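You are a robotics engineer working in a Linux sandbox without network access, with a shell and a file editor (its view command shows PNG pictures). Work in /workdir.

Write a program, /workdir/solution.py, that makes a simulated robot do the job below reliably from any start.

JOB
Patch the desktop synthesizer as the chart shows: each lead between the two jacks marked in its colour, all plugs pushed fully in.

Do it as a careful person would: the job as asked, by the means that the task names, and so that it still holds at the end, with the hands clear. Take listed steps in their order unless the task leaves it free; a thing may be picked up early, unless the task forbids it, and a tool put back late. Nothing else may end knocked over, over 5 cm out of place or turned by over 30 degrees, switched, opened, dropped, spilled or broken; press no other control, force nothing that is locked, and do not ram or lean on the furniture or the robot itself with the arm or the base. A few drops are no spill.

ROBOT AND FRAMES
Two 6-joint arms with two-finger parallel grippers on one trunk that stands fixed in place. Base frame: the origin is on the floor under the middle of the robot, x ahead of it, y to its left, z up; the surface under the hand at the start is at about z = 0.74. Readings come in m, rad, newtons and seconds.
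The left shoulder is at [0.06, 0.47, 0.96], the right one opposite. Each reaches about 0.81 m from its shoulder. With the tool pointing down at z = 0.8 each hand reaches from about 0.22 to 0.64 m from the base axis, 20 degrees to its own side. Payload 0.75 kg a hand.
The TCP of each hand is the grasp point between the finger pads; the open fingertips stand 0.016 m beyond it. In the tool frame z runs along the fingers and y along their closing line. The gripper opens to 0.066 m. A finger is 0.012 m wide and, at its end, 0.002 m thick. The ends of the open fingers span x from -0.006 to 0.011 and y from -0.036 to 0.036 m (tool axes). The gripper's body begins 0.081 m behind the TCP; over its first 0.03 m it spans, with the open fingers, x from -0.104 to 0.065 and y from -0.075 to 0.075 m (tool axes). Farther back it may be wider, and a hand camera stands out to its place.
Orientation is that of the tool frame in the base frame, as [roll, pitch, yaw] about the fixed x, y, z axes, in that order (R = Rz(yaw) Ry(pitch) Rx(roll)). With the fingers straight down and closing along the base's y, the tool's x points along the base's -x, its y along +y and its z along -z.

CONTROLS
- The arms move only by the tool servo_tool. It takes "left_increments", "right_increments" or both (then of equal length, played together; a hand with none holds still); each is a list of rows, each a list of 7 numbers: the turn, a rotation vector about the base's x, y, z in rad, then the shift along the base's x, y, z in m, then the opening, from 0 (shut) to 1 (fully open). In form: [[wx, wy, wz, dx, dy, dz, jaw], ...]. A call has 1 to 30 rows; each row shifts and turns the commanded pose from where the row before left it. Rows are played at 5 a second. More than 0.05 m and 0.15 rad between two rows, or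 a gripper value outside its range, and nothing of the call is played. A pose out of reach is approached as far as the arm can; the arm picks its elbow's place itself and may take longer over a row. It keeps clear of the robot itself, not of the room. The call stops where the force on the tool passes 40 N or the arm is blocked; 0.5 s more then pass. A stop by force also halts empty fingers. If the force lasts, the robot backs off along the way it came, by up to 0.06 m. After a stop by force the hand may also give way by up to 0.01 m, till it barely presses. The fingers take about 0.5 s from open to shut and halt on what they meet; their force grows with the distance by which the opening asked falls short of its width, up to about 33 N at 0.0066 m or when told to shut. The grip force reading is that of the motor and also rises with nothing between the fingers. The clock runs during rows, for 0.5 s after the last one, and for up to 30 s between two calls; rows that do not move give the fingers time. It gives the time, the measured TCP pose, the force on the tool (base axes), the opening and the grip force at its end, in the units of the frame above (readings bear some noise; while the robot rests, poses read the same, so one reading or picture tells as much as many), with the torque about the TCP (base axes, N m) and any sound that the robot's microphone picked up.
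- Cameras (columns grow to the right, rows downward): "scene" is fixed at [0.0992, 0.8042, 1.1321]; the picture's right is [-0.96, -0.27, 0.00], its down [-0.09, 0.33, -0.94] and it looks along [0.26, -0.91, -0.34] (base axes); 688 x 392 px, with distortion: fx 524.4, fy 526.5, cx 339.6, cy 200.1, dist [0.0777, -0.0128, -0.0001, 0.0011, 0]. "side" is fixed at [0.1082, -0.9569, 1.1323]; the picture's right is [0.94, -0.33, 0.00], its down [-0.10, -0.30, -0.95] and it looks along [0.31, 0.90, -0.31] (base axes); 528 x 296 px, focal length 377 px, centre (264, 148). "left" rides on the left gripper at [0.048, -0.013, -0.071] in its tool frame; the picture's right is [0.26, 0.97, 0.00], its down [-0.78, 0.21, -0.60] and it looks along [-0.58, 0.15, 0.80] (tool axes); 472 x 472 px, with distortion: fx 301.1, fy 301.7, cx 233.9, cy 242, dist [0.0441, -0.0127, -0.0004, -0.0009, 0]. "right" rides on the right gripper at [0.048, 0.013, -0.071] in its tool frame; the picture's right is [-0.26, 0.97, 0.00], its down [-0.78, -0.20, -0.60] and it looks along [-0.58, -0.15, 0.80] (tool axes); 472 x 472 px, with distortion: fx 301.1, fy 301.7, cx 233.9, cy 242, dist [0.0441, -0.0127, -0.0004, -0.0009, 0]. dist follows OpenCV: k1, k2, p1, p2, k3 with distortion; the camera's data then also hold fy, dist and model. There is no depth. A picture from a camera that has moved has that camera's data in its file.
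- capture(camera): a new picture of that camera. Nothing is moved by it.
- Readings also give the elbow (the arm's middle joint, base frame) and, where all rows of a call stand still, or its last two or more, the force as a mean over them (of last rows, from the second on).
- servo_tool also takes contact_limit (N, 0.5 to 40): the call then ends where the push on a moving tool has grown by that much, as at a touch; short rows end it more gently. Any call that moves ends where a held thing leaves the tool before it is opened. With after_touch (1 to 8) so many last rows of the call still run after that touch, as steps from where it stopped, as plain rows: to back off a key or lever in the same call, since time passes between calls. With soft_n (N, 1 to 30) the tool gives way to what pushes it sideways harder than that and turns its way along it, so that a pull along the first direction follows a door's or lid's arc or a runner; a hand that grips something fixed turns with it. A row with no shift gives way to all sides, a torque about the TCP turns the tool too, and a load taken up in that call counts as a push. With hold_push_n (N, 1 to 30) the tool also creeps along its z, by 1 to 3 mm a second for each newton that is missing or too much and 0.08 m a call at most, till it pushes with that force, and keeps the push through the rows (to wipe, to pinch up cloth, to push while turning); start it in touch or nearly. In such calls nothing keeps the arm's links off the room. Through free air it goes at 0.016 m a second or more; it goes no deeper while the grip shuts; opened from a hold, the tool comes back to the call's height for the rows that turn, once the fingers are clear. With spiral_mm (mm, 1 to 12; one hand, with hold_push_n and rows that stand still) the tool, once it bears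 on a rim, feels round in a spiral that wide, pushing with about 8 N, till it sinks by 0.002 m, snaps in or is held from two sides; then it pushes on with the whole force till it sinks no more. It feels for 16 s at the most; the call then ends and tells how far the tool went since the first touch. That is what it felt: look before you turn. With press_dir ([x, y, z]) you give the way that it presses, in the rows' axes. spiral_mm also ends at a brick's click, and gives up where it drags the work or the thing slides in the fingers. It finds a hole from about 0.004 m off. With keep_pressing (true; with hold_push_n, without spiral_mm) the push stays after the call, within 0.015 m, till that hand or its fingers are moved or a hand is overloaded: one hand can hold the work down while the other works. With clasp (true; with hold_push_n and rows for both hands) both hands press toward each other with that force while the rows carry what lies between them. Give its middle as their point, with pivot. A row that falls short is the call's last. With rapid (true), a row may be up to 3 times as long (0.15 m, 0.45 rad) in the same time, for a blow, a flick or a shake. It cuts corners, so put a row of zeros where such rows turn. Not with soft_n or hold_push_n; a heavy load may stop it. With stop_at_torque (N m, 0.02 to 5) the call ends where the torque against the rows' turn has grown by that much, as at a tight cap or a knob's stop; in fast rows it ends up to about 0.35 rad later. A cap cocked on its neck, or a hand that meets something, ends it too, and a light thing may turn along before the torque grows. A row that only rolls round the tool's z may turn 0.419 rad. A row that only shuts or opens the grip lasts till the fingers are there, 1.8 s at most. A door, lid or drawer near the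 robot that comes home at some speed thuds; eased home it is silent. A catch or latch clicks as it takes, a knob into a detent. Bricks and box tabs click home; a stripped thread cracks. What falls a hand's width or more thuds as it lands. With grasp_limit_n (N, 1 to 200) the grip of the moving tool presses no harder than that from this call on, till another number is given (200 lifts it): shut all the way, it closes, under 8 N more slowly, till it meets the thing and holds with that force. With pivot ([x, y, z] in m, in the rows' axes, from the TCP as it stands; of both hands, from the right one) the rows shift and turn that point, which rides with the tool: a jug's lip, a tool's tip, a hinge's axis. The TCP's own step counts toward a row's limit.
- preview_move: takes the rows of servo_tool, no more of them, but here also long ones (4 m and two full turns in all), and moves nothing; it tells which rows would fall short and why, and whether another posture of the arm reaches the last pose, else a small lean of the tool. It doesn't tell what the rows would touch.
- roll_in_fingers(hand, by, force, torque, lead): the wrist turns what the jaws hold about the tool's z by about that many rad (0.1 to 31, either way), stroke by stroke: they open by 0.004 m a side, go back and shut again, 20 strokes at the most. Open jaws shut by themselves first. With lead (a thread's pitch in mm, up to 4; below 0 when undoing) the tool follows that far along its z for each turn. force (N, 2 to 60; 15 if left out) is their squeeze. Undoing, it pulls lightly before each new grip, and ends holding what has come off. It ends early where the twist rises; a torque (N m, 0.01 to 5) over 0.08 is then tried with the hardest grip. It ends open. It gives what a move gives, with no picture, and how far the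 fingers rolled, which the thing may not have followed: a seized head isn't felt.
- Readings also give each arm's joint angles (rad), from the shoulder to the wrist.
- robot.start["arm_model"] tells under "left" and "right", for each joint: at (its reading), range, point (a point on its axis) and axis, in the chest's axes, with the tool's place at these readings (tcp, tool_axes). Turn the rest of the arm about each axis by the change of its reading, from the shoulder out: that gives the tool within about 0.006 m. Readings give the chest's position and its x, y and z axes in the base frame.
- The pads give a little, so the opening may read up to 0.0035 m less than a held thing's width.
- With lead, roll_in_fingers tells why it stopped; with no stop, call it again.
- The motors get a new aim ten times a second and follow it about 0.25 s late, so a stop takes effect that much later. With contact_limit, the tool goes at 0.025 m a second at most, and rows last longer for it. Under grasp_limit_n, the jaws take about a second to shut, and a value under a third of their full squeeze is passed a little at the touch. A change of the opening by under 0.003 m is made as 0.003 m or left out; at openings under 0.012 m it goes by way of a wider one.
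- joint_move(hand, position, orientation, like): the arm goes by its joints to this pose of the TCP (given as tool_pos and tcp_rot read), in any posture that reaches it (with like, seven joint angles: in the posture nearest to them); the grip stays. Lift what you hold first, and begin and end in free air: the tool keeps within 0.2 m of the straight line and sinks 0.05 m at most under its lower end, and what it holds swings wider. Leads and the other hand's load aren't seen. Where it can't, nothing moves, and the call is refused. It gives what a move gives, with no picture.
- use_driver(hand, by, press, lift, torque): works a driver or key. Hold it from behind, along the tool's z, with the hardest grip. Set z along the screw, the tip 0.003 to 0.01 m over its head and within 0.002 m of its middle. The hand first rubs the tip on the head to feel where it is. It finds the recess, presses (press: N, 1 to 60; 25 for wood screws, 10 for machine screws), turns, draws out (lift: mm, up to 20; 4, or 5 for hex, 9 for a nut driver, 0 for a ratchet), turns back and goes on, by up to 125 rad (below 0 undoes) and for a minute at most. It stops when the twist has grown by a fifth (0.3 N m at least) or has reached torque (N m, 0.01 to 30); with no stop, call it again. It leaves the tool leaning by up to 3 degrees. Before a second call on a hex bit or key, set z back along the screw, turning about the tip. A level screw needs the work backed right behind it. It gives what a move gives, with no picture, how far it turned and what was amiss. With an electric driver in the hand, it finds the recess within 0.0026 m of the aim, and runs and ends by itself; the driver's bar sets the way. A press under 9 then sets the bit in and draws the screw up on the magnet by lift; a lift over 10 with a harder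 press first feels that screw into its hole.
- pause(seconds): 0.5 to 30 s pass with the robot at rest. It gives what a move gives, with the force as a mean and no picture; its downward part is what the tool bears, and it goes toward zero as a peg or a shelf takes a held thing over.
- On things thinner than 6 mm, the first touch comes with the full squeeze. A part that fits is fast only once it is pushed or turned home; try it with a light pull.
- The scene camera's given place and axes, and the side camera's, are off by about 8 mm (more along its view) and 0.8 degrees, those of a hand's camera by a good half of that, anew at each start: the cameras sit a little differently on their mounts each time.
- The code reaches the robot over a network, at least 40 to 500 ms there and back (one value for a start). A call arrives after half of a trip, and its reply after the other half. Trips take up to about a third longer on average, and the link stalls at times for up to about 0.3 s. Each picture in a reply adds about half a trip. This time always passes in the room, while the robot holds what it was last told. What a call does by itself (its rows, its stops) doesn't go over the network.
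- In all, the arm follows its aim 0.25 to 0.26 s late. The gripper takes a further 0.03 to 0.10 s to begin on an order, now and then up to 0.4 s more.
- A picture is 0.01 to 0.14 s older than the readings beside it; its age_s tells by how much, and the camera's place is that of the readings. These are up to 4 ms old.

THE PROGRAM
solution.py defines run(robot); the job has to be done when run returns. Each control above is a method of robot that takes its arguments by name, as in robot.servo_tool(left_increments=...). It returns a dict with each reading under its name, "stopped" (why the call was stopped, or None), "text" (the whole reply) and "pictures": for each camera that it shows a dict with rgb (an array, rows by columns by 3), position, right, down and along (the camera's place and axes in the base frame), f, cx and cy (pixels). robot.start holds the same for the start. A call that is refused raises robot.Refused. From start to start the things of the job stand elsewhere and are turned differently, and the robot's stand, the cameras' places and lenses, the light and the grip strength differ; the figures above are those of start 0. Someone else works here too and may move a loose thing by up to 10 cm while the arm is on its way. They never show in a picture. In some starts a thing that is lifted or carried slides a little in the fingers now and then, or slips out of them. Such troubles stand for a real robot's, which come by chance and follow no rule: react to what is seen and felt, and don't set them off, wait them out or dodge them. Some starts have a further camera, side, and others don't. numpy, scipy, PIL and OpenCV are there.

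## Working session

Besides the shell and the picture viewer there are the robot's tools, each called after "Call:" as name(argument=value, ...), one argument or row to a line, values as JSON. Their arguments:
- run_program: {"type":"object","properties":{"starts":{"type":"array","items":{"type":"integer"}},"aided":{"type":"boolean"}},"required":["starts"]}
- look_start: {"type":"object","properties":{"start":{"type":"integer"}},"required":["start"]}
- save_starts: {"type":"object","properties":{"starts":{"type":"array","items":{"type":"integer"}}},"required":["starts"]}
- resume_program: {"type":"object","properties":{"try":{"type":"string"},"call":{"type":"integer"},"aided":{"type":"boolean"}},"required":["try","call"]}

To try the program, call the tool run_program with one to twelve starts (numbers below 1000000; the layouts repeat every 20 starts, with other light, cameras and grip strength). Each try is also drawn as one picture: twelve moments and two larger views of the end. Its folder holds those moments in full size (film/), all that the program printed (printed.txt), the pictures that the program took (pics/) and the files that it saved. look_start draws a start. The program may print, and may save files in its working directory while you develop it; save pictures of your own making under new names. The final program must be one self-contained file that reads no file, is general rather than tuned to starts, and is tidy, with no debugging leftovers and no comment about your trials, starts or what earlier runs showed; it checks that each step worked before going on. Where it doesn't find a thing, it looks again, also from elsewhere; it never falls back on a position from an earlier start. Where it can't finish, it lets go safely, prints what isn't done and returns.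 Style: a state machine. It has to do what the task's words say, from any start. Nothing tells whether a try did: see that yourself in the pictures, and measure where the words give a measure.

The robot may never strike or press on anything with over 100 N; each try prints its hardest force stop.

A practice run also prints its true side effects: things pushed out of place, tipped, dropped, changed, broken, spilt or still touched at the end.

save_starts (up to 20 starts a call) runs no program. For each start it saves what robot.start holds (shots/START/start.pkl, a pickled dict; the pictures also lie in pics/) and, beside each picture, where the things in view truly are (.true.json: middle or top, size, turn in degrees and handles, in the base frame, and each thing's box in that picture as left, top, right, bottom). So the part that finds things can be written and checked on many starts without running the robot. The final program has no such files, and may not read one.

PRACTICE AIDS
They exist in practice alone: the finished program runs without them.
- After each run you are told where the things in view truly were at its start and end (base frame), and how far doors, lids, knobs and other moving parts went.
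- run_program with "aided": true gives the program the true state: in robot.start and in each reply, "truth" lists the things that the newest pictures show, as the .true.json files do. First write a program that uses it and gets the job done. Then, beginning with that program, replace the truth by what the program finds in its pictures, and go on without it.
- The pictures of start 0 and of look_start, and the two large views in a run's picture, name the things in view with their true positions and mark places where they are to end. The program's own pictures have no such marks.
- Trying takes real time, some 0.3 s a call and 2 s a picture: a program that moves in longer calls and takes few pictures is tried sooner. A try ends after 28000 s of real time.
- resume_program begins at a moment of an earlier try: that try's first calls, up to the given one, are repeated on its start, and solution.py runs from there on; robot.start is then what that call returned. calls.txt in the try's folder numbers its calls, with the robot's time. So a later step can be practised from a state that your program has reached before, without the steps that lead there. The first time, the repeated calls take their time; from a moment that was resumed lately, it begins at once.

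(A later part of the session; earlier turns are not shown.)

```bash
cd /workdir; cat src/f_plugs.py src/g_chart.py dev.py
```

```text
# --------------------------------------------------------------------------
# Seeing the plugs
# --------------------------------------------------------------------------

HUES = {"red": 3, "orange": 24, "yellow": 46, "green": 131, "blue": 218}
COLOURS = [*HUES, "white"]

# A plug along its axis, from the barrel's middle toward the pin.
BARREL_RADIUS, BARREL_HALF = 0.006, 0.0112
PIN_RADIUS, PIN_TIP = 0.00175, 0.0257
SLEEVE_END, SLEEVE_RADII = -0.0223, (0.0042, 0.0028)
LYING_Z = MAT_Z + BARREL_RADIUS


def colour_share(picture, colour):
    """How much each pixel looks like a lead of this colour, from 0 to 1."""
    smooth = picture.smooth
    high, low = smooth.max(axis=2), smooth.min(axis=2)
    saturation = (high - low) / (high + 10)
    if colour == "white":
        return np.clip((low - 70) / 90, 0, 1) * np.clip((0.42 - saturation) / 0.12, 0, 1)
    hue = cv2.cvtColor(smooth, cv2.COLOR_RGB2HSV)[..., 0]
    off = np.abs((hue - HUES[colour] + 180) % 360 - 180)
    warm = HUES[colour] < 90
    match = np.clip(((13 if warm else 50) - off) / (5 if warm else 20), 0, 1)
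    return match * np.clip((saturation - (0.38 if warm else 0.2)) / 0.25, 0, 1)


def plug_pattern(step):
    """Points round a lying plug, x toward its pin, weighted by whether they should have its colour."""
    grid = plane_grid(np.zeros(3), 0.024, 0.011, step).reshape(-1, 3)
    x, y = grid[:, 0], np.abs(grid[:, 1])
    barrel = (np.abs(x) < BARREL_HALF) & (y < BARREL_RADIUS)
    sleeve = (x <= -BARREL_HALF) & (y < 0.003)
    flank = ((y > BARREL_RADIUS + 0.001) & (x < BARREL_HALF)) | ((x < -0.014) & (y > 0.005))
    front = (x > BARREL_HALF + 0.001) & (x < 0.02) & (y < BARREL_RADIUS)
    weights = sum(weight * part / part.sum() for weight, part in ((0.75, barrel), (0.25, sleeve), (-0.6, flank), (-0.4, front)))
    return grid[weights != 0], weights[weights != 0]


def find_lying_plugs(picture, colour, centre, half, z=LYING_Z):
    """Plugs of a colour that lie at a height near a place: (score, middle, axis), the clearest first."""
    step = 0.001
    points = plane_grid(np.array([centre[0], centre[1], z]), half, half, step)
    flat, seen = picture.flattened(colour_share(picture, colour), points)
    flat = flat * seen
    thick = cv2.distanceTransform((flat > 0.5).astype(np.uint8), cv2.DIST_L2, 3)
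    count, labels, stats, middles = cv2.connectedComponentsWithStats((thick > 4).astype(np.uint8))
    pattern, weights = plug_pattern(0.0015)
    found = []
    for label in range(1, count):
        if stats[label, cv2.CC_STAT_AREA] > 500:
            continue
        best = (0.0, middles[label][::-1], 0.0)
        for angles, reach, stride in ((np.arange(0, 6.28, 0.2), 6, 3), (np.arange(-0.15, 0.16, 0.05), 2, 1)):
            shifts = best[1] + np.mgrid[-reach:reach + 1:stride, -reach:reach + 1:stride].reshape(2, -1).T
            for angle in best[2] + angles:
                where = shifts[:, None] + (pattern @ rot_z(angle).T)[:, :2] / step
                scores = map_coordinates(flat, where.transpose(2, 0, 1), order=1) @ weights
                if scores.max() > best[0]:
                    best = (scores.max(), shifts[scores.argmax()], angle)
        if best[0] > 0.5:
            found.append((best[0], points[0, 0] + step * np.append(best[1], 0), heading(best[2])))
    return sorted(found, key=lambda plug: -plug[0])


# Where a plug's outline is sampled: along its flanks, and round the rim of the barrel's front.
FLANK_LEVELS = np.concatenate([np.linspace(-0.009, 0.009, 10), np.linspace(-0.021, -0.014, 5)])
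FLANK_RADII = np.where(FLANK_LEVELS > -BARREL_HALF, BARREL_RADIUS, np.interp(FLANK_LEVELS, (SLEEVE_END, -BARREL_HALF), SLEEVE_RADII[::-1]))
RIM_ANGLES = np.linspace(0.55, 1.15, 4)


def plug_outline(middle, axis, eye, thinning=0.0):
    """Points on the outline of a plug's coloured part, the outline's runs and its ways inward."""
    height = (eye - middle) @ axis
    toward = eye - middle - height * axis
    distance = np.linalg.norm(toward)
    toward = toward / distance
    side = np.cross(axis, toward)
    flank = np.arcsin(np.minimum(FLANK_RADII / distance, 0.9))
    rim = RIM_ANGLES if height < BARREL_HALF else -RIM_ANGLES
    angles = np.concatenate([flank, np.pi - flank, rim, np.pi - rim])[:, None]
    on_rim = np.arange(len(angles))[:, None] >= 2 * len(flank)
    spokes = np.cos(angles) * side + np.sin(angles) * toward
    levels = np.concatenate([FLANK_LEVELS, FLANK_LEVELS, np.full(2 * len(rim), BARREL_HALF)])[:, None]
    radii = np.concatenate([FLANK_RADII - thinning, FLANK_RADII - thinning, np.full(2 * len(rim), BARREL_RADIUS)])[:, None]
    return (middle + levels * axis + radii * spokes,
            np.where(on_rim, np.cos(angles) * toward - np.sin(angles) * side, axis), np.where(on_rim, -axis, -spokes))


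def outline_contrast(picture, share, middle, axis):
    """How much more of the plug's colour lies just within an outline than just outside it."""
    points, _, inward = plug_outline(middle, axis, picture.pos)
    within, outside = picture.sample(share, picture.pixels(np.stack([points + 0.0013 * inward, points - 0.0013 * inward])))
    contrast, flanks = within - outside, 2 * len(FLANK_LEVELS)
    return contrast[:flanks].mean() + 0.5 * contrast[flanks:].mean()


def plug_edges(picture, share, pixels, normals, reach):
    """Along each normal, the sharpest change where the plug's colour ends: its pixel, and if it is clear."""
    offsets = np.arange(-reach - 3, reach + 3.01, 0.5)
    line = pixels[:, None] + offsets[None, :, None] * normals[:, None]
    colours = picture.sample(picture.smooth, line)
    amount = picture.sample(share, line) * colours.max(axis=2)
    change = np.linalg.norm(colours[:, 7:-5] - colours[:, 5:-7], axis=2)
    fading = np.clip(amount[:, 2:-10] - amount[:, 10:-2], 0, None) / (amount.max(axis=1, keepdims=True) + 10)
    peaks = (change[:, 1:-1] >= change[:, :-2]) & (change[:, 1:-1] >= change[:, 2:])
    worth = peaks * (np.sqrt(change) * fading)[:, 1:-1]
    rows, best = np.arange(len(pixels)), worth.argmax(axis=1) + 1
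    index = best + peak_offset(*(change[rows, best + k] for k in (-1, 0, 1)))
    clear = (worth.max(axis=1) > 0.7) & (change[rows, best] > 6) & picture.inside(pixels)
    return pixels + (0.5 * index - reach)[:, None] * normals, clear


def spread_of(place, direction):
    return np.diag(np.concatenate([np.broadcast_to(place, 3), np.broadcast_to(direction, 3)]) ** 2)


def fit_plug(pictures, colour, middle, axis, spread):
    """Fit a plug's outline to pictures; spread is the covariance of its middle and of its axis.

    Gives the middle, the axis and how many points of the outline were seen where they should be.
    """
    shares = [colour_share(picture, colour) for picture in pictures]

    def pose(x):
        return middle + x[:3], unit(axis + x[3:6])

    def outline(x, k):
        return plug_outline(*pose(x), pictures[k].pos, x[6 + k])

    # Shade makes the plug look a little thinner, by an amount of its own in each picture.
    x = prior = np.concatenate([np.zeros(6), np.full(len(pictures), 0.0003)])
    spread = block_diag(spread, 0.0004 ** 2 * np.eye(len(pictures)))
    for reach in (10, 5, 3):
        edges = []
        for k, picture in enumerate(pictures):
            pixels, normals = edge_pixels(picture, *outline(x, k))
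            found, clear = plug_edges(picture, shares[k], pixels, normals, reach)
            free = ~behind_fingers(picture, pixels, 2)
            edges.append((found, normals, free & clear))

        def residuals(trial):
            return np.concatenate([((pictures[k].pixels(outline(trial, k)[0]) - found) * normals).sum(axis=1)[good]
                                   for k, (found, normals, good) in enumerate(edges)]) / (0.2 * reach)

        x, _ = robust_fit(residuals, prior, spread, start=x, rounds=3)
    return *pose(x), (np.abs(residuals(x)) < 2).sum()


def fit_held_plug(pictures, colour, middle, axis, search):
    """Like fit_plug, in the tool axes of the first picture's hand, for a plug between its fingers.

    With search, it may have slid or swung a long way from where it was.
    """
    pos, rot = pictures[0].tool_pos, pictures[0].tool_rot
    guesses = [(middle, axis)]
    if search:
        shares = [colour_share(picture, colour) for picture in pictures]
        trials = [(PAD + rot_y(angle) @ [aside, 0.0, ahead], rot_y(angle)[:, 2]) for angle, ahead, aside in
                  itertools.product(np.arange(0.3, 1.3, 0.1), np.arange(-0.004, 0.013, 0.002), (-0.003, -0.001, 0.001, 0.003))]
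        contrasts = [sum(outline_contrast(picture, share, pos + rot @ trial[0], rot @ trial[1]) for picture, share in zip(pictures, shares))
                     for trial in trials]
        guesses += [trials[k] for k in np.argsort(contrasts)[:-4:-1]]
    axes = block_diag(rot, rot)
    spread = axes @ spread_of((0.0025, 0.001, 0.0025), (0.15, 0.03, 0.15)) @ axes.T
    fits = [fit_plug(pictures, colour, pos + rot @ middle, rot @ axis, spread) for middle, axis in guesses]
    middle, axis, count = max(fits, key=lambda fit: fit[2])
    return rot.T @ (middle - pos), rot.T @ axis, count


# --------------------------------------------------------------------------
# Reading the chart
# --------------------------------------------------------------------------

# The chart leans back behind the synthesizer; its drawing of the panel, in the panel's frame.
CHART_MIDDLE, CHART_SLOPE = np.array([0.236, 0.0, 0.085]), 1.04
CHART_SCALE = 1.22


def find_discs(picture, points):
    """Coloured discs on a dark ground, in a plane given as a millimetre grid: (colour, place)."""
    radius = np.hypot(*np.mgrid[-15:16, -15:16])
    disc, around = np.uint8(radius <= 6), np.float32(np.abs(radius - 13.5) <= 1)
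    around /= around.sum()
    grey, seen = picture.flattened(picture.grey, points)
    if not seen.any():
        return []
    paper = np.percentile(grey[seen], 90)
    dark = cv2.filter2D(np.float32(seen & (grey < 0.6 * paper)), -1, around) > 0.6
    found = []
    for colour in COLOURS:
        share = picture.flattened(colour_share(picture, colour), points)[0] * seen
        if colour == "white":
            share = share * (grey > 0.7 * paper)
        inner = cv2.erode(share, disc)
        marked = dark & (inner > 0.5) & (inner - cv2.filter2D(share, -1, around) > 0.25)
        middles = cv2.connectedComponentsWithStats(marked.astype(np.uint8))[3][1:]
        found += [(colour, 0.001 * middle[::-1]) for middle in middles]
    return found


def read_chart(calibration, picture):
    """The two jacks of each colour; None unless the picture shows them all."""
    points = plane_grid(calibration.from_panel(CHART_MIDDLE), 0.2, 0.32, 0.001, rot_z(calibration.yaw) @ rot_y(-CHART_SLOPE))
    discs = find_discs(picture, points)
    if len(discs) < 2 * len(COLOURS):
        return None
    places = np.array([place for _, place in discs])
    grid = np.array([grid_place(jack)[:2] for jack in JACKS])
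    design = np.column_stack([grid, np.ones(len(grid))])
    for scale, place, anchor in itertools.product(CHART_SCALE * np.array([1.0, 0.85, 1.15]), places, grid):
        expected = place + scale * (grid - anchor)
        for tolerance in (0.018, 0.012, 0.006):
            gaps = np.linalg.norm(expected[:, None] - places[None], axis=2)
            hit, disc = gaps.min(axis=1) < tolerance, gaps.argmin(axis=1)
            if hit.sum() < 7:
                break
            expected = design @ np.linalg.lstsq(design[hit], places[disc[hit]], rcond=None)[0]
        else:
            patch = {colour: [JACKS[k] for k in np.flatnonzero(hit) if discs[disc[k]][0] == colour] for colour in COLOURS}
            if all(len(jacks) == 2 for jacks in patch.values()):
                return patch
    return None


import pickle as _pk, traceback as _tb, time as _time, functools as _ft, builtins as _bi
np.set_printoptions(precision=4, suppress=True, linewidth=250)
_OUT=open('out.txt','w'); _CALLS=[]; _PICS=[]; _T=[0]; _STATES=[]; _TAG=['']; _BASE=[0]; _JOB=[None]
def note(*a):
    _bi.print(f'[{_BASE[0]+len(_CALLS)} p{len(_PICS)-1}]',*a,file=_OUT,flush=True)
def print(*a): note('PRINT',*a); _bi.print(*a)
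def _mm(v): return (np.asarray(v)*1000).round(1)
class Spy:
    def __init__(s,r): s.r=r; s.start=r.start; s.Refused=r.Refused; s.truth=None
    def __getattr__(s,n):
        def f(**k):
            rep=getattr(s.r,n)(**k); _T[0]=rep.get('time',_T[0])
            _CALLS.append((n,k,{a:b for a,b in rep.items() if a not in('pictures','truth')})); s.last=rep
            if n=='capture': s.raw=rep['pictures'][k['camera']]; s.truth=rep.get('truth')
            if rep.get('stopped'): note('STOP',rep['stopped'])
            ex=[l for l in rep['text'].split('\n') if not l.startswith(('left','right','chest','time','taken','stopped'))]
            if n=='servo_tool' and ex: note('TEXT',ex)
            return rep
        return f
def _wrap(owner,name,after):
    g=globals(); old=g[name] if owner is None else getattr(owner,name)
    @_ft.wraps(old)
    def new(*a,**k):
        r=old(*a,**k)
        try: after(r,*a,**k)
        except Exception: note('DEVERR',_tb.format_exc())
        return r
    g.__setitem__(name,new) if owner is None else setattr(owner,name,new)
def _looked(p,self):
    c=self.calibration; raw=dict(self.robot.raw); raw['rgb']=np.asarray(raw['rgb'],np.uint8)
    _PICS.append(dict(raw=raw,side=self.side,joints=p.joints,opening=p.opening,x=c.x.copy(),cov=c.cov.astype(np.float32),call=_BASE[0]+len(_CALLS),truth=self.robot.truth,tag=_TAG[0],state=len(_STATES)-1))
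_wrap(Hand,'look',_looked)
_LAST={}
_wrap(None,'track_panel',lambda r,c,p,*a: _LAST.__setitem__(p.side,r))
_wrap(None,'fit_plug',lambda r,*a,**k: _LAST.__setitem__('fit',r))
def _true(job,colour,place):
    T=[t for t in (job.hands['left'].robot.truth or []) if t['name']==colour+' patch plug']
    if not T: return ''
    t=min(T,key=lambda t:np.linalg.norm(np.array(t['centre'])-place)); return f"T{t['centre']} {t.get('tilt','')}"
def _measured(r,job):
    s=job.grip.side; rings=''.join(f"{len(_LAST[k])}{'+' if job.jack in _LAST[k] else '-'}" for k in (s,OTHER[s])); Rz=rot_z(job.way.azimuth)
    if r is None: note('  meas NONE',rings,_LAST['n']); return
    note('  meas',rings,_LAST['n'],'tip',_mm(r[0]@Rz),'tilt',np.degrees(r[1]@Rz)[:2].round(1),'held',_mm(job.held.middle),round(np.degrees(np.arctan2(job.held.axis[0],job.held.axis[2])),1),_true(job,job.held.colour,_LAST['fit'][0]) [-2:])
_wrap(Job,'measure',_measured)
_wrap(Job,'sight_plug',lambda r,job,h,plug,w: note('  sight',None if r is None else (_mm(r.middle-plug.middle)[:2],round(np.degrees(np.arctan2(r.axis[1],r.axis[0])))),_LAST.get('fit',[0]*3)[2]))
_wrap(Job,'standing',lambda r,job,p,j: note('  standing',j,None if r is None else _mm(r),_LAST['fit'][2],_true(job,job.patch[j],_LAST['fit'][0])))
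_wrap(None,'fit_held_plug',lambda r,*a,**k: _LAST.__setitem__('n',r[2]))
_STEPS=[]
def _stepped(r,p,d):
    pos,rot=p.hand.read_pose(); Rz=rot_z(azimuth_of(rot))
    _STEPS.append(f"{p.depth*1000:.1f}/{p.force:.0f}/{p.hand.reading('ft_force')[2]:.0f}({(((pos-p.start[0])@Rz)[0]*1000):.1f},{(((pos-p.start[0])@Rz)[1]*1000):.1f})"+('!' if p.snapped else ''))
_wrap(Push,'step',_stepped)
def _freeze(x):
    if isinstance(x,tuple) and hasattr(x,'_fields'): return ('NT',type(x).__name__,[_freeze(v) for v in x])
    if isinstance(x,Counter): return ('CT',dict(x))
    if isinstance(x,dict): return ('D',[(_freeze(k),_freeze(v)) for k,v in x.items()])
    if isinstance(x,list): return ('L',[_freeze(v) for v in x])
    if isinstance(x,set): return ('S',[_freeze(v) for v in x])
    if isinstance(x,tuple): return ('T',[_freeze(v) for v in x])
    return ('V',x.copy() if isinstance(x,np.ndarray) else x)
def _thaw(x):
    k=x[0]
    if k=='NT': return globals()[x[1]](*[_thaw(v) for v in x[2]])
    if k=='CT': return Counter(x[1])
    if k=='D': return {_thaw(a):_thaw(b) for a,b in x[1]}
    if k in 'LTS': return dict(L=list,T=tuple,S=set)[k](_thaw(v) for v in x[1])
    return x[1]
def _snapshot(job):
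    return dict(job=_freeze({k:v for k,v in job.__dict__.items() if k not in('hands','calibration')}),cal=_freeze(job.calibration.__dict__),
        hands={s:_freeze({k:v for k,v in h.__dict__.items() if k not in('robot','calibration','readings')}) for s,h in job.hands.items()},
        readings={k:v for k,v in job.hands['left'].readings.items() if k not in('pictures','truth','arm_model')})
def _restore(job,S):
    job.__dict__.update(_thaw(S['job'])); job.calibration.__dict__.update(_thaw(S['cal']))
    for s,h in job.hands.items(): h.__dict__.update(_thaw(S['hands'][s]))
    job.hands['left'].readings.update(S['readings'])
    if job.plug is not None:
        for v in job.lying.values():
            for k,p in enumerate(v):
                if np.allclose(p.middle,job.plug.middle): job.plug=p
class _Halt(BaseException): pass
def _state(name):
    old=getattr(Job,name)
    @_ft.wraps(old)
    def new(job):
        _TAG[0]=name; _STATES.append(dict(name=name,call=_BASE[0]+len(_CALLS),time=_T[0],**_snapshot(job)))
        if HALT(job,name): raise _Halt
        info=''
        if name=='find': info=f"{job.patch[job.jack]} {job.jack} {job.way.side} az{job.way.azimuth:.1f} t{_T[0]:.0f}"
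        if name=='pick': info=f"{job.grip.side} {job.grip.lean} tw{job.grip.twist:.2f} at {_mm(job.calibration.to_panel(job.plug.middle)).round(0)} {np.degrees(np.arctan2(job.plug.axis[1],job.plug.axis[0])):.0f}"+('' if job.laid is None else f" -> {_mm(job.calibration.to_panel(job.laid.middle)).round(0)} {np.degrees(np.arctan2(job.laid.axis[1],job.laid.axis[0])):.0f}")
        if name in('carry','lay'): info=f"open {job.hand.opening} {job.hand.reading('finger_force')}"
        if name not in('plan_grip','choose'): note(f'#{len(_STATES)-1}',name,info)
        try: return old(job)
        finally:
            if _STEPS: note('  push',' '.join(_STEPS)); _STEPS.clear()
    setattr(Job,name,new)
for _n in 'survey study_chart choose find plan_grip pick lay carry watch line_up enter release recover finish press_home check inspect give_up'.split():
    if hasattr(Job,_n): _state(_n)
RESUME=None
def HALT(job,name): return False
def run(robot):
    robot=Spy(robot); t0=_time.time()
    if RESUME:
        L=_pk.load(open(f'/workdir/runs/{RESUME[0]}/states.pkl','rb')); S=L['states'][RESUME[1]]; robot.start=L['start']; _BASE[0]=S['call']
    job=Job(robot)
    if RESUME: _restore(job,S); job.survey=getattr(job,RESUME[2] if len(RESUME)>2 else S['name'])
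    try: job.run()
    except _Halt: note('HALT')
    except Exception: note(_tb.format_exc()); _bi.print(_tb.format_exc())
    note('END',len(job.seated),'t',_T[0],'real',round(_time.time()-t0))
    _pk.dump(dict(start=robot.start,states=_STATES),open('states.pkl','wb'))
    _pk.dump(dict(start=robot.start,calls=_CALLS,pics=_PICS,states=_STATES,mounts=job.calibration.mounts),open('log.pkl','wb'))
```

```bash
cd /workdir; cat src/a_geom.py src/b_cam.py src/c_calib.py
```

```text
"""Patch the desktop synthesizer as its chart shows."""

import itertools
from collections import Counter, namedtuple

import cv2
import numpy as np
from scipy.linalg import block_diag
from scipy.ndimage import map_coordinates
from scipy.spatial.transform import Rotation

# --------------------------------------------------------------------------
# Shapes of the things (metres)
# --------------------------------------------------------------------------

SIDES = ("left", "right")
OTHER = {"left": "right", "right": "left"}
INWARD = {"left": -1.0, "right": 1.0}   # the way along y from a shoulder to the middle
UP = np.array([0.0, 0.0, 1.0])

MAT_Z = 0.749
PANEL_Z = 0.791
# Jacks and knobs as (column, row): columns count from the left, rows from the back.
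JACKS = [(column, row) for column in range(6) for row in (1, 2)] + [(3, 0)]
KNOBS = [(column, 0) for column in range(6) if column != 3]
RING_RADIUS = 0.006
HOLE_RADIUS = 0.002


def grid_place(spot):
    """Place of a jack or knob in the panel's frame (x to the back, y to the left)."""
    column, row = spot
    return np.array([(1 - row) * 0.04, (2.5 - column) * 0.05, 0.0])


# --------------------------------------------------------------------------
# Geometry and kinematics
# --------------------------------------------------------------------------

def rot_x(angle):
    c, s = np.cos(angle), np.sin(angle)
    return np.array([[1, 0, 0], [0, c, -s], [0, s, c]])


def rot_y(angle):
    c, s = np.cos(angle), np.sin(angle)
    return np.array([[c, 0, s], [0, 1, 0], [-s, 0, c]])


def rot_z(angle):
    c, s = np.cos(angle), np.sin(angle)
    return np.array([[c, -s, 0], [s, c, 0], [0, 0, 1]])


def turn(vector):
    return Rotation.from_rotvec(vector).as_matrix()


def turn_between(start, end):
    """Rotation vector, in the base's axes, that takes one orientation to another."""
    return Rotation.from_matrix(end @ start.T).as_rotvec()


def unit(vector):
    vector = np.asarray(vector, float)
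    return vector / np.linalg.norm(vector, axis=-1, keepdims=True)


def wrap(angle):
    return (angle + np.pi) % (2 * np.pi) - np.pi


def heading(azimuth):
    return np.array([np.cos(azimuth), np.sin(azimuth), 0.0])


def leaning(azimuth, lean):
    """Tool axes with the fingers leaning from straight down toward an azimuth."""
    return rot_z(azimuth) @ rot_y(-lean) @ np.diag([-1.0, 1.0, -1.0])


UPPER_ARM = np.array([0.05955, 0.0, 0.3])
FOREARM = 0.3
HAND = 0.1997
WRIST_TO_TOOL = np.array([[0.0, 0.0, 1.0], [0.0, 1.0, 0.0], [-1.0, 0.0, 0.0]])


def shoulder(side):
    return np.array([0.06, -0.47 * INWARD[side], 0.96])


def links(side, q):
    """Origin and axes of each of the six links."""
    sign = INWARD[side]
    base = rot_z(sign * q[0])
    upper = base @ rot_y(q[1])
    fore = upper @ rot_y(q[2] - np.pi / 2)
    roll = fore @ rot_x(sign * q[3])
    pitch = roll @ rot_y(q[4])
    hand = pitch @ rot_x(sign * q[5])
    start = shoulder(side)
    elbow = start + upper @ UPPER_ARM
    wrist = elbow + FOREARM * fore[:, 0]
    return [start, start, elbow, wrist, wrist, wrist], [base, upper, fore, roll, pitch, hand]


def forward(side, q):
    origins, axes = links(side, q)
    return origins[5] + HAND * axes[5][:, 0], axes[5] @ WRIST_TO_TOOL


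def inverse(side, pos, rot):
    """Joint angles (elbow up, wrist bent forward) for a tool pose, or None out of reach."""
    sign = INWARD[side]
    wrist = pos - HAND * rot[:, 2] - shoulder(side)
    azimuth, out = np.arctan2(wrist[1], wrist[0]), np.hypot(wrist[0], wrist[1])
    span, upper = np.linalg.norm(wrist), np.linalg.norm(UPPER_ARM)
    cosine = (upper ** 2 + span ** 2 - FOREARM ** 2) / (2 * upper * span)
    if abs(cosine) > 1:
        return None
    rise = np.arctan2(wrist[2], out) + np.arccos(cosine)
    slope = np.arctan2(wrist[2] - upper * np.sin(rise), out - upper * np.cos(rise))
    lean = np.arctan2(UPPER_ARM[2], UPPER_ARM[0]) - rise
    m = (rot_z(azimuth) @ rot_y(-slope)).T @ rot @ WRIST_TO_TOOL.T
    return np.array([sign * azimuth, lean, np.pi / 2 - slope - lean,
                     sign * np.arctan2(m[1, 0], -m[2, 0]), np.arccos(np.clip(m[0, 0], -1, 1)),
                     sign * np.arctan2(m[0, 1], m[0, 2])])


def hinges(side, q):
    """A point on each joint's axis, and the axis."""
    origins, axes = links(side, q)
    sign = INWARD[side]
    return np.array(origins), np.array([sign * axes[0][:, 2], axes[1][:, 1], axes[2][:, 1],
                                        sign * axes[3][:, 0], axes[4][:, 1], sign * axes[5][:, 0]])


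def downward_torques(side, q, point):
    """The torque about each joint of one newton that acts downward at a point."""
    origins, axes = hinges(side, q)
    return -np.cross(axes, point - origins)[:, 2]


def gravity_torques(side, q):
    """Rough load on each joint in N m; the joints flex in proportion to it."""
    origins, axes = links(side, q)
    masses = [(1, 0.80, (0.02, 0, 0.226)), (2, 1.11, (0.148, 0, 0)),
              (4, 0.41, (0.047, 0, 0.011)), (5, 0.59, (0.113, 0, 0.024))]
    return sum(9.81 * mass * downward_torques(side, q, origins[link] + axes[link] @ centre) * (np.arange(6) <= link)
               for link, mass, centre in masses)

# --------------------------------------------------------------------------
# Pictures
# --------------------------------------------------------------------------

class Picture:
    """A picture with its camera; pos and rot hold the best known pose of the camera."""

    def __init__(self, raw, side=None, joints=None, opening=None):
        self.side, self.joints, self.opening = side, joints, opening
        self.rgb = np.asarray(raw["rgb"], np.float32)
        self.grey = self.rgb.mean(axis=2)
        self.smooth = cv2.GaussianBlur(self.rgb, (0, 0), 0.7)
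        self.focal = np.array([raw["f"], raw.get("fy", raw["f"])])
        self.centre = np.array([raw["cx"], raw["cy"]])
        self.dist = np.array(raw.get("dist", np.zeros(5)), float)
        left, _, right = np.linalg.svd(np.column_stack([raw["right"], raw["down"], raw["along"]]))
        self.read_pos, self.read_rot = np.array(raw["position"], float), left @ right
        self.pos, self.rot = self.read_pos, self.read_rot

    def pixels(self, points, pose=None):
        """Where points appear; those behind the camera land far outside the picture."""
        pos, rot = pose or (self.pos, self.rot)
        local = (np.asarray(points, float) - pos) @ rot
        depth = np.maximum(local[..., 2], 1e-4)
        x, y = local[..., 0] / depth, local[..., 1] / depth
        k1, k2, p1, p2, k3 = self.dist
        r2 = np.minimum(x * x + y * y, 2.0)
        radial = 1 + r2 * (k1 + r2 * (k2 + r2 * k3))
        bent = np.stack([x * radial + 2 * p1 * x * y + p2 * (r2 + 2 * x * x),
                         y * radial + 2 * p2 * x * y + p1 * (r2 + 2 * y * y)], axis=-1)
        return np.where(local[..., 2:] > 1e-3, bent * self.focal + self.centre, -1e4)

    def rays(self, pixels):
        matrix = np.array([[self.focal[0], 0, self.centre[0]], [0, self.focal[1], self.centre[1]], [0, 0, 1]])
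        flat = cv2.undistortPoints(np.array(pixels, float).reshape(-1, 1, 2), matrix, self.dist)[:, 0]
        return unit(np.column_stack([flat, np.ones(len(flat))])) @ self.rot.T

    def on_level(self, pixels, z):
        rays = self.rays(pixels)
        return self.pos + rays * ((z - self.pos[2]) / rays[:, 2:])

    def inside(self, pixels, margin=2):
        limit = np.array(self.grey.shape[::-1]) - 1 - margin
        return np.all((pixels >= margin) & (pixels <= limit), axis=-1)

    def sample(self, image, pixels):
        where = [pixels[..., 1], pixels[..., 0]]
        if image.ndim == 2:
            return map_coordinates(image, where, order=1, mode="nearest")
        return np.stack([map_coordinates(image[..., k], where, order=1, mode="nearest") for k in range(3)], axis=-1)

    def flattened(self, image, points):
        """The image seen at a grid of points, and which of them lie within the picture."""
        pixels = self.pixels(points).astype(np.float32)
        return cv2.remap(image, pixels, None, cv2.INTER_LINEAR, borderMode=cv2.BORDER_REPLICATE), self.inside(pixels)


def plane_grid(centre, half_x, half_y, step, axes=np.eye(3)):
    """Points of a plane; the first index runs along its x, the second along its y."""
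    xs = np.arange(-round(half_x / step), round(half_x / step) + 1) * step
    ys = np.arange(-round(half_y / step), round(half_y / step) + 1) * step
    return centre + xs[:, None, None] * axes[:, 0] + ys[None, :, None] * axes[:, 1]


def peak_offset(before, at, after):
    """Offset of a parabola's top from the middle one of three samples."""
    return np.clip(0.5 * (before - after) / np.minimum(before - 2 * at + after, -1e-9), -0.5, 0.5)


def strongest(profiles):
    """Fractional index and height of each row's largest value."""
    rows = np.arange(len(profiles))
    best = np.clip(profiles.argmax(axis=1), 1, profiles.shape[1] - 2)
    height = profiles[rows, best]
    return best + peak_offset(profiles[rows, best - 1], height, profiles[rows, best + 1]), height


def robust_fit(residuals, prior, covariance, start=None, rounds=6):
    """Most likely parameters and their covariance; residuals come in units of their noise."""
    x = np.array(prior if start is None else start, float)
    information = np.linalg.inv(covariance)
    for _ in range(rounds):
        r = residuals(x)
        slopes = np.column_stack([(residuals(x + 1e-6 * e) - r) / 1e-6 for e in np.eye(len(x))])
        weights = 1 / (1 + (r / 2.5) ** 2)
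        total = information + slopes.T @ (weights[:, None] * slopes)
        x = x - np.linalg.solve(total, slopes.T @ (weights * r) + information @ (x - prior))
    return x, np.linalg.inv(total)


# --------------------------------------------------------------------------
# Calibration: where the panel is, and where hands and cameras truly are
# --------------------------------------------------------------------------

class Calibration:
    """A Kalman filter over the panel's place and each arm's errors.

    An arm has joint offsets, flex under gravity, a camera that sits a little
    off its mount, and play, which is forgotten as the joints move.
    """

    OFFSET = np.radians([0.6, 0.8, 1.2, 2.0, 1.5, 1.5])
    FLEX_MEAN = np.radians([0.0, 0.05, 0.15, 0.0, 0.0, 0.0])
    FLEX = np.radians([0.01, 0.06, 0.25, 1.2, 1.2, 0.01])
    MOUNT = np.array([0.003] * 3 + [0.006] * 3)
    PLAY = np.radians([0.15, 0.15, 0.2, 0.45, 0.45, 0.45])

    def __init__(self, mounts):
        self.mounts = mounts
        arm_mean = np.concatenate([np.zeros(6), self.FLEX_MEAN, np.zeros(12)])
        arm_spread = np.concatenate([self.OFFSET, self.FLEX, self.MOUNT, self.PLAY])
        self.x = np.concatenate([[0.43, 0.0, PANEL_Z, 0.0], arm_mean, arm_mean])
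        self.cov = np.diag(np.concatenate([[0.3, 0.3, 0.002, 0.3], arm_spread, arm_spread]) ** 2)
        self.joints = {}

    @staticmethod
    def _first(side):
        return 4 + 24 * SIDES.index(side)

    def _reduction(self, side, q):
        """Matrix from the state to (panel, joint errors, camera's mount) in one posture."""
        first = self._first(side)
        matrix = np.zeros((16, len(self.x)))
        matrix[:4, :4] = np.eye(4)
        matrix[4:10, first:first + 6] = matrix[4:10, first + 18:first + 24] = np.eye(6)
        matrix[4:10, first + 6:first + 12] = np.diag(gravity_torques(side, q))
        matrix[10:, first + 12:first + 18] = np.eye(6)
        return matrix

    def moved(self, side, q):
        """Let the play of the joints that have moved become uncertain again."""
        change = np.abs(q - self.joints.get(side, q))
        keep = np.ones(len(self.x))
        play = slice(self._first(side) + 18, self._first(side) + 24)
        keep[play] = np.exp(-(change + 0.2 * change.max() + 0.003) / 0.25)
        self.x = self.x * keep
        self.cov = self.cov * np.outer(keep, keep)
        self.cov[play, play] += np.diag((1 - keep[play] ** 2) * self.PLAY ** 2)
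        self.joints[side] = q

    @staticmethod
    def _shifted(side, q, errors, pos, rot):
        read_pos, read_rot = forward(side, q)
        true_pos, true_rot = forward(side, q + errors)
        change = true_rot @ read_rot.T
        return true_pos + change @ (pos - read_pos), change @ rot

    def true_pose(self, side, q, pos, rot):
        return self._shifted(side, q, (self._reduction(side, q) @ self.x)[4:10], pos, rot)

    def read_joints(self, side, pos, rot):
        """What the joints read when the tool truly has this pose; None out of reach."""
        q = inverse(side, pos, rot)
        return None if q is None else q - (self._reduction(side, q) @ self.x)[4:10]

    def camera_in_tool(self, side, errors=None):
        if errors is None:
            errors = self.x[self._first(side) + 12:self._first(side) + 18]
        pos, rot = self.mounts[side]
        return pos + errors[:3], turn(errors[3:]) @ rot

    def _tool(self, picture, reduced):
        mount_pos, mount_rot = self.mounts[picture.side]
        rot = picture.read_rot @ mount_rot.T
        return self._shifted(picture.side, picture.joints, reduced[4:10], picture.read_pos - rot @ mount_pos, rot)

    def _camera(self, picture, reduced):
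        pos, rot = self._tool(picture, reduced)
        mount_pos, mount_rot = self.camera_in_tool(picture.side, reduced[10:])
        return pos + rot @ mount_pos, rot @ mount_rot

    def place(self, picture):
        """Give a picture the best known poses of its camera and of its hand."""
        reduced = self._reduction(picture.side, picture.joints) @ self.x
        picture.pos, picture.rot = self._camera(picture, reduced)
        picture.tool_pos, picture.tool_rot = self._tool(picture, reduced)
        picture.mount = self.camera_in_tool(picture.side)
        return picture

    def _update(self, picture, residuals, rounds=6):
        matrix = self._reduction(picture.side, picture.joints)
        prior, spread = matrix @ self.x, matrix @ self.cov @ matrix.T
        found, left = robust_fit(residuals, prior, spread, rounds=rounds)
        gain = self.cov @ matrix.T @ np.linalg.inv(spread)
        self.x = self.x + gain @ (found - prior)
        self.cov = self.cov - gain @ (spread - left) @ gain.T
        self.cov = (self.cov + self.cov.T) / 2
        self.place(picture)
        return residuals(found)

    def saw_jacks(self, picture, jacks, pixels):
        local = np.array([grid_place(jack) for jack in jacks])

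        def residuals(reduced):
            places = reduced[:3] + local @ rot_z(reduced[3]).T
            return (picture.pixels(places, self._camera(picture, reduced)) - pixels).ravel() / 0.35

        return self._update(picture, residuals, rounds=10)

    def saw_fingers(self, picture, points, pixels, normals):
        def residuals(reduced):
            seen = picture.pixels(points, self.camera_in_tool(picture.side, reduced[10:]))
            return ((seen - pixels) * normals).sum(axis=1) / 0.8

        return self._update(picture, residuals, rounds=10)

    @property
    def centre(self):
        return self.x[:3].copy()

    @property
    def yaw(self):
        return self.x[3]

    def from_panel(self, local):
        return self.x[:3] + np.asarray(local, float) @ rot_z(self.yaw).T

    def to_panel(self, points):
        return (np.asarray(points, float) - self.x[:3]) @ rot_z(self.yaw)

    def jack(self, jack):
        return self.from_panel(grid_place(jack))
```

```bash
cd /workdir; cat src/d_panel.py src/e_fingers.py src/k_room.py; cat lib.py draw.py show.py
```

```text
# --------------------------------------------------------------------------
# Seeing the panel
# --------------------------------------------------------------------------

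def ring_pattern(step):
    radius = np.linalg.norm(plane_grid(np.zeros(3), 0.0085, 0.0085, step), axis=2)
    ring = np.clip((RING_RADIUS - radius) / step + 0.5, 0, 1) * np.clip((radius - HOLE_RADIUS) / step + 0.5, 0, 1)
    return cv2.GaussianBlur(ring.astype(np.float32), (0, 0), 0.0005 / step)


def find_rings(picture, centre, half_x, half_y):
    """Places at the panel's height that look like a jack: a bright ring round a dark hole."""
    step = 0.001
    points = plane_grid(centre, half_x, half_y, step)
    flat, seen = picture.flattened(picture.grey, points)
    pattern = ring_pattern(step)
    border = len(pattern) // 2
    match = np.pad(cv2.matchTemplate(flat, pattern, cv2.TM_CCOEFF_NORMED), border)
    match *= cv2.erode(seen.astype(np.uint8), np.ones((11, 11), np.uint8))
    peaks = np.argwhere((match > 0.72) & (match >= cv2.dilate(match, np.ones((9, 9), np.uint8))))
    found = []
    for i, j in peaks:
        patch = flat[i - border:i + border + 1, j - border:j + border + 1]
        bright, dark = np.median(patch[pattern > 0.8]), np.median(patch[pattern < 0.05])
        hole = flat[i - 1:i + 2, j - 1:j + 2].min()
        if bright > 1.4 * dark + 10 and hole < bright - 0.2 * (bright - dark):
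            found.append(points[i, j])
    return np.reshape(found, (-1, 3))


def ring_centre(picture, guess):
    """Pixel of a ring's centre, from a circle through its outer edge; None if it isn't clear."""
    angles = np.linspace(0, 2 * np.pi, 36, endpoint=False)
    spokes = np.column_stack([np.cos(angles), np.sin(angles), np.zeros(len(angles))])
    radii = RING_RADIUS + np.linspace(-0.002, 0.002, 17)
    centre = np.array(guess, float)
    for _ in range(3):
        pixels = picture.pixels(centre + radii[None, :, None] * spokes[:, None, :])
        profiles = picture.sample(picture.grey, pixels)
        index, drop = strongest(profiles[:, :-4] - profiles[:, 4:])
        reach = np.interp(index + 2, np.arange(len(radii)), radii)
        good = picture.inside(pixels).all(axis=1) & (drop > max(5.0, 0.3 * np.percentile(drop, 75)))
        if good.sum() < 18:
            return None
        design = np.column_stack([spokes[:, :2], np.ones(len(angles))])
        weights = good * 1.0
        for _ in range(6):
            fit = np.linalg.lstsq(np.vstack([design * weights[:, None], [0, 0, 1.5]]),
                                  np.append(reach * weights, 1.5 * RING_RADIUS), rcond=None)[0]
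            miss = np.abs(design @ fit - reach)
            weights = good / (1 + (miss / 0.0003) ** 2)
        centre[:2] += fit[:2]
    if (good & (miss < 0.0004)).sum() < 20 or abs(fit[2] - RING_RADIUS) > 0.0007:
        return None
    return picture.pixels(centre)


def match_grid(picture, rings):
    """Which ring is which jack, with no knowledge of the panel's place; None if in doubt."""
    if len(rings) < 5:
        return None
    grid = np.array([grid_place(jack)[:2] for jack in JACKS])
    flat = rings[:, :2]
    results = {}
    for a, b in itertools.permutations(range(len(flat)), 2):
        step = flat[b] - flat[a]
        if abs(np.linalg.norm(step) - 0.05) > 0.006 or step[1] < 0.035:
            continue
        axes = np.array([[step[1], -step[0]], step]) / 0.05
        for anchor in grid:
            places = flat[a] + (grid - anchor) @ axes
            for tolerance in (0.009, 0.006, 0.004):
                gaps = np.linalg.norm(places[:, None] - flat[None], axis=2)
                hit, ring = gaps.min(axis=1) < tolerance, gaps.argmin(axis=1)
                if hit.sum() < 4 or len(set(grid[hit, 0])) < 2:
                    break
                design = np.column_stack([grid, np.ones(len(grid))])
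                places = design @ np.linalg.lstsq(design[hit], flat[ring[hit]], rcond=None)[0]
            else:
                pixels = picture.pixels(np.column_stack([places, np.full(len(places), rings[0, 2])]))
                missing = ~hit & picture.inside(pixels, 10) & ~behind_fingers(picture, pixels, 8)
                pairs = tuple((JACKS[k], ring[k]) for k in np.flatnonzero(hit))
                results[tuple(np.round(places.mean(axis=0) / 0.001))] = (hit.sum() - missing.sum(), pairs)
    ranked = sorted(results.items(), key=lambda item: -item[1][0])
    if not ranked:
        return None
    place, (score, pairs) = ranked[0]
    rivals = [other for where, (other, _) in ranked if np.linalg.norm(np.subtract(where, place)) > 20]
    if score < 5 or (rivals and rivals[0] > score - 2):
        return None
    return [jack for jack, _ in pairs], rings[[ring for _, ring in pairs]]


def measure_rings(calibration, picture, jacks, places):
    """Correct the calibration with rings seen at these places; gives the jacks that fit."""
    measured = [(jack, ring_centre(picture, place)) for jack, place in zip(jacks, places)]
    measured = [(jack, pixel) for jack, pixel in measured if pixel is not None]
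    if not measured:
        return []
    jacks, pixels = [jack for jack, _ in measured], np.array([pixel for _, pixel in measured])
    misses = np.abs(calibration.saw_jacks(picture, jacks, pixels)).reshape(-1, 2).max(axis=1)
    return [jack for jack, miss in zip(jacks, misses) if miss < 5]


def locate_panel(calibration, picture):
    """Find the panel anywhere in a picture and correct the calibration with it."""
    below = picture.on_level([picture.centre - [0, 60]], PANEL_Z)[0]
    matched = match_grid(picture, find_rings(picture, below, 0.25, 0.32))
    return [] if matched is None else measure_rings(calibration, picture, *matched)


def track_panel(calibration, picture, jacks=JACKS):
    """Correct the calibration with those of the jacks that show near their expected places."""
    rings = find_rings(picture, calibration.centre, 0.08, 0.17)
    if len(rings) == 0 or len(jacks) == 0:
        return []
    expected = np.array([calibration.jack(jack) for jack in jacks])
    offsets = rings[None] - expected[:, None]
    near = offsets[np.linalg.norm(offsets, axis=2) < 0.017]
    if len(near) == 0:
        return []
    votes = (np.linalg.norm(near[:, None] - near[None], axis=2) < 0.006).sum(axis=1)
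    shift = near[np.argmax(votes - 20 * np.linalg.norm(near, axis=1))]
    gaps = np.linalg.norm(offsets - shift, axis=2)
    hits = np.flatnonzero(gaps.min(axis=1) < 0.008)
    return measure_rings(calibration, picture, [jacks[k] for k in hits], rings[gaps.argmin(axis=1)[hits]])



# --------------------------------------------------------------------------
# Seeing the fingers
# --------------------------------------------------------------------------

# A fingertip in tool axes: its two corners, its thickness, and how it widens toward the hand.
TIP_FRONT, TIP_BACK, TIP_Z, TIP_THICKNESS = 0.0072, -0.0026, 0.016, 0.002
FRONT_SLOPE, OUTER_SLOPE, BACK_SLOPE, INNER_SLOPE = 0.217, 0.413, 0.346, 0.093
PAD = np.array([0.0023, 0.0, 0.0095])   # where a held plug's axis crosses the fingertips


def finger_edges(opening, sign):
    """The three edges of a finger's outline as its hand's camera sees it: start, run, way inward."""
    inner = sign * opening / 2
    return [(np.array([TIP_FRONT, inner + sign * TIP_THICKNESS, TIP_Z]),
             0.02 * np.array([FRONT_SLOPE, sign * OUTER_SLOPE, -1.0]), np.array([-1.0, 0.0, 0.0])),
            (np.array([TIP_FRONT, inner, TIP_Z]),
             np.array([TIP_BACK - TIP_FRONT, 0.0, 0.0]), np.array([0.0, sign, -1.0])),
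            (np.array([TIP_BACK, inner, TIP_Z]),
             0.035 * np.array([-BACK_SLOPE, sign * INNER_SLOPE, -1.0]), np.array([0.0, sign, 0.0]))]


def edge_pixels(picture, points, runs, inward, pose=None):
    """Pixels of points on an outline, and the outline's outward normals there."""
    pixels = picture.pixels(points, pose)
    along = unit(picture.pixels(points + 1e-4 * unit(runs), pose) - pixels + 1e-9)
    normals = np.column_stack([along[:, 1], -along[:, 0]])
    within = picture.pixels(points + 1e-4 * inward, pose) - pixels
    return pixels, normals * -np.sign((within * normals).sum(axis=1))[:, None]


def find_edges(picture, image, pixels, normals, reach):
    """The steepest rise of an image along each normal: its pixel and its height."""
    offsets = np.arange(-reach - 1, reach + 1.01, 0.5)
    profiles = picture.sample(image, pixels[:, None] + offsets[None, :, None] * normals[:, None])
    index, height = strongest(profiles[:, 4:] - profiles[:, :-4])
    return pixels + (0.5 * index - reach)[:, None] * normals, height * picture.inside(pixels)


def behind_fingers(picture, pixels, margin):
    """Which pixels are covered by the fingers, or lie within a margin of them."""
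    covered = np.zeros(np.shape(pixels)[:-1], bool)
    for sign in (-1, 1):
        starts, runs, inward = map(np.array, zip(*finger_edges(picture.opening, sign)))
        middles, normals = edge_pixels(picture, starts + runs / 2, runs, inward, picture.mount)
        covered |= (((pixels[..., None, :] - middles) * normals).sum(axis=-1) < margin).all(axis=-1)
    return covered


def measure_fingers(calibration, picture):
    """Correct the camera's mount with the dark fingers' outline against a lighter ground."""
    samples = [(start + share * run, run, inward) for sign in (-1, 1)
               for start, run, inward in finger_edges(picture.opening, sign)
               for share in np.linspace(0.15, 0.85, 8)]
    points, runs, inward = map(np.array, zip(*samples))
    pixels, normals = edge_pixels(picture, points, runs, inward, picture.mount)
    smooth = cv2.GaussianBlur(picture.grey, (0, 0), 1.0)
    shifts = np.mgrid[-30:31, -30:31].reshape(2, -1).T
    for finger in np.split(np.arange(len(points)), 2):
        trial = pixels[finger] + shifts[:, None]
        outer, inner = (picture.sample(smooth, trial + way * normals[finger]) + 15 for way in (2, -2))
        pixels[finger] += shifts[np.clip(np.log(outer / inner), -0.1, 0.3).sum(axis=1).argmax()]
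    pixels, heights = find_edges(picture, smooth, pixels, normals, 4)
    good = heights > 6
    if good.sum() < 30:
        return False
    return np.median(np.abs(calibration.saw_fingers(picture, points[good], pixels[good], normals[good]))) < 1


# --------------------------------------------------------------------------
# Keeping clear of things
# --------------------------------------------------------------------------

PLATFORM_X, PLATFORM_Z = 0.168, 0.838
CASE_LOW, CASE_HIGH = np.array([-0.061, -0.159, -0.1]), np.array([0.083, 0.159, 0.0])
CHART_LOW, CHART_HIGH = np.array([-0.16, -0.21, -0.1]), np.array([0.125, 0.21, 0.005])
KNOB_RADIUS, KNOB_HEIGHT = 0.009, 0.014
SEATED_HEIGHT = 0.05    # a seated plug with the stiff start of its cable


def box_points(low, high):
    ranges = [np.linspace(a, b, int((b - a) / 0.016) + 2) for a, b in zip(low, high)]
    points = np.stack(np.meshgrid(*ranges), axis=-1).reshape(-1, 3)
    return points[(np.isclose(points, low) | np.isclose(points, high)).any(axis=1)]


# The gripper's body, its two cameras and its wrist, in tool axes.
BODY_POINTS = np.vstack([box_points((-0.026, -0.075, -0.111), (0.026, 0.075, -0.081)),
                         box_points((0.042, -0.026, -0.097), (0.065, 0.026, -0.076)),
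                         box_points((-0.102, -0.023, -0.135), (-0.065, 0.023, -0.096)),
                         box_points((-0.03, -0.03, -0.2), (0.03, 0.03, -0.185))])
HAND_BALLS = np.array([[0, sign * y, z, radius] for sign in (-1, 1)
                       for y, z, radius in ((0.035, 0.005, 0.012), (0.045, -0.045, 0.02), (0.045, -0.096, 0.035))]
                      + [[-0.075, 0, -0.105, 0.04], [0.048, 0, -0.085, 0.025], [0, 0, -0.15, 0.04], [0, 0, -0.2, 0.04]])


def finger_points(opening):
    return np.array([(x, sign * (opening / 2 + y), TIP_Z - back) for back in np.linspace(0, 0.072, 10) for sign in (-1, 1)
                     for x in (TIP_BACK - BACK_SLOPE * back, TIP_FRONT + FRONT_SLOPE * back)
                     for y in (INNER_SLOPE * back, TIP_THICKNESS + OUTER_SLOPE * back)])


def placed(points, pose):
    return pose[0] + points @ pose[1].T


def box_gap(points, low, high):
    beyond = np.maximum(low - points, points - high)
    return (np.linalg.norm(np.maximum(beyond, 0), axis=1) + np.minimum(beyond.max(axis=1), 0)).min()


def post_gaps(local, spots, radius, height):
    """Gaps between points in the panel's frame and an upright post at each of the spots."""
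    feet = np.reshape([grid_place(spot)[:2] for spot in spots], (-1, 1, 2))
    out = np.linalg.norm(local[:, :2] - feet, axis=2) - radius
    above = local[:, 2] - height
    return np.where(above > 0, np.hypot(np.maximum(out, 0), above), out).min(axis=1)


def room_gap(calibration, points, seated=()):
    """Least distance of points from the platform, the synthesizer, its seated plugs and the chart."""
    local = calibration.to_panel(points)
    return min(box_gap(points, np.full(3, -1.0), np.array([PLATFORM_X, 1.0, PLATFORM_Z])),
               box_gap(local, CASE_LOW, CASE_HIGH),
               box_gap((local - CHART_MIDDLE) @ rot_y(-CHART_SLOPE), CHART_LOW, CHART_HIGH),
               *post_gaps(local, KNOBS, KNOB_RADIUS, KNOB_HEIGHT),
               *post_gaps(local, seated, BARREL_RADIUS, SEATED_HEIGHT))


def arm_balls(side, q):
    origins, _ = links(side, q)
    forearm = np.linspace(origins[3], origins[2], 6)[1:]
    return np.vstack([placed(HAND_BALLS[:, :3], forward(side, q)), forearm]), np.append(HAND_BALLS[:, 3], [0.035] * 5)


def arms_gap(side, q, other_q):
    """Least distance between the two arms."""
    (first, first_radii), (second, second_radii) = arm_balls(side, q), arm_balls(OTHER[side], other_q)
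    return (np.linalg.norm(first[:, None] - second, axis=2) - first_radii[:, None] - second_radii).min()
import glob,pickle
for _f in sorted(glob.glob('/workdir/src/[a-y]_*.py')): exec(compile(open(_f).read(),_f,'exec'))
np.set_printoptions(precision=4, suppress=True, linewidth=170)
from mont import mont
def rpy(r): return Rotation.from_euler('xyz', r).as_matrix()
def q6(r,side): return np.delete(np.array(r[side+'_joint angles']),2)
def mounts_of(st):
    m={}
    for side in SIDES:
        p=Picture(st['pictures'][side]); R=rpy(st[side+'_tcp_rot']); m[side]=(R.T@(p.pos-st[side+'_tool_pos']),R.T@p.rot)
    return m
def pic_of(cal,raw,r,side):
    p=Picture(raw,side,q6(r,side),r[side+'_opening']); cal.moved(side,p.joints); return cal.place(p)
def load(run):
    return pickle.load(open(glob.glob(f'/workdir/runs/{run}*/log.pkl')[0] if not run.endswith('/') else f'/workdir/runs/{run}log.pkl','rb'))
def replay(L,i):
    d=L['pics'][i]; cal=Calibration(mounts_of(L['start']) if 'mounts' not in L else L['mounts']); cal.x=d['x'].copy(); cal.cov=d['cov'].astype(float)
    return cal,cal.place(Picture(d['raw'],d['side'],d['joints'],d['opening']))
exec(open('/workdir/draw.py').read())
def crop(P,centre,half_mm=32,size=260,outl=None,ring=None,gamma=.7):
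    c=P.pixels(centre); h=half_mm/1000/np.linalg.norm(centre-P.pos)*301*1.05; sc=size/(2*h)
    M=np.array([[sc,0,size/2-c[0]*sc],[0,sc,size/2-c[1]*sc]]); im=cv2.warpAffine(((P.rgb[...,::-1]/255)**gamma*255).astype(np.uint8),M,(size,size),flags=cv2.INTER_CUBIC)
    def dots(p,col):
        for u in np.reshape(p,(-1,2))@M[:,:2].T+M[:,2]: cv2.circle(im,(int(round(u[0])),int(round(u[1]))),1,col,-1)
    if outl is not None: dots(P.pixels(plug_outline(*outl,P.pos)[0]),(255,255,0)); dots(P.pixels(outl[0]+PIN_TIP*outl[1]),(255,0,255))
    if ring is not None: dots(P.pixels(ring+RING_RADIUS*np.array([heading(a) for a in np.arange(0,6.28,.6)])),(0,255,255))
    return im
def thaw(x):
    k=x[0]
    if k=='NT': return globals()[x[1]](*[thaw(v) for v in x[2]])
    if k=='CT': return Counter(x[1])
    if k=='D': return {thaw(a):thaw(b) for a,b in x[1]}
    if k in 'LTS': return dict(L=list,T=tuple,S=set)[k](thaw(v) for v in x[1])
    return x[1]
def state_of(L,i): return thaw(L['states'][L['pics'][i]['state']]['job'])
def pair_of(L,i):
    J=state_of(L,i); cal,B=replay(L,i+1); A=cal.place(replay(L,i)[1]); B.rings=track_panel(cal,B,[j for j in JACKS if j not in J['seated']]); cal.place(A); return J,cal,A,B
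from lib import *
import sys
L=load(sys.argv[1]); I=[int(a) for a in sys.argv[4:]]
ims=[]
for i in I:
    im=np.ascontiguousarray(L['pics'][i]['raw']['rgb'][:,:,::-1]).astype(np.uint8); cv2.putText(im,f"{i} {L['pics'][i]['tag']}",(5,im.shape[0]-8),0,.7,(255,0,255),2); ims.append(im)
mont(ims,'v/a.png',int(sys.argv[2]),float(sys.argv[3]))
```

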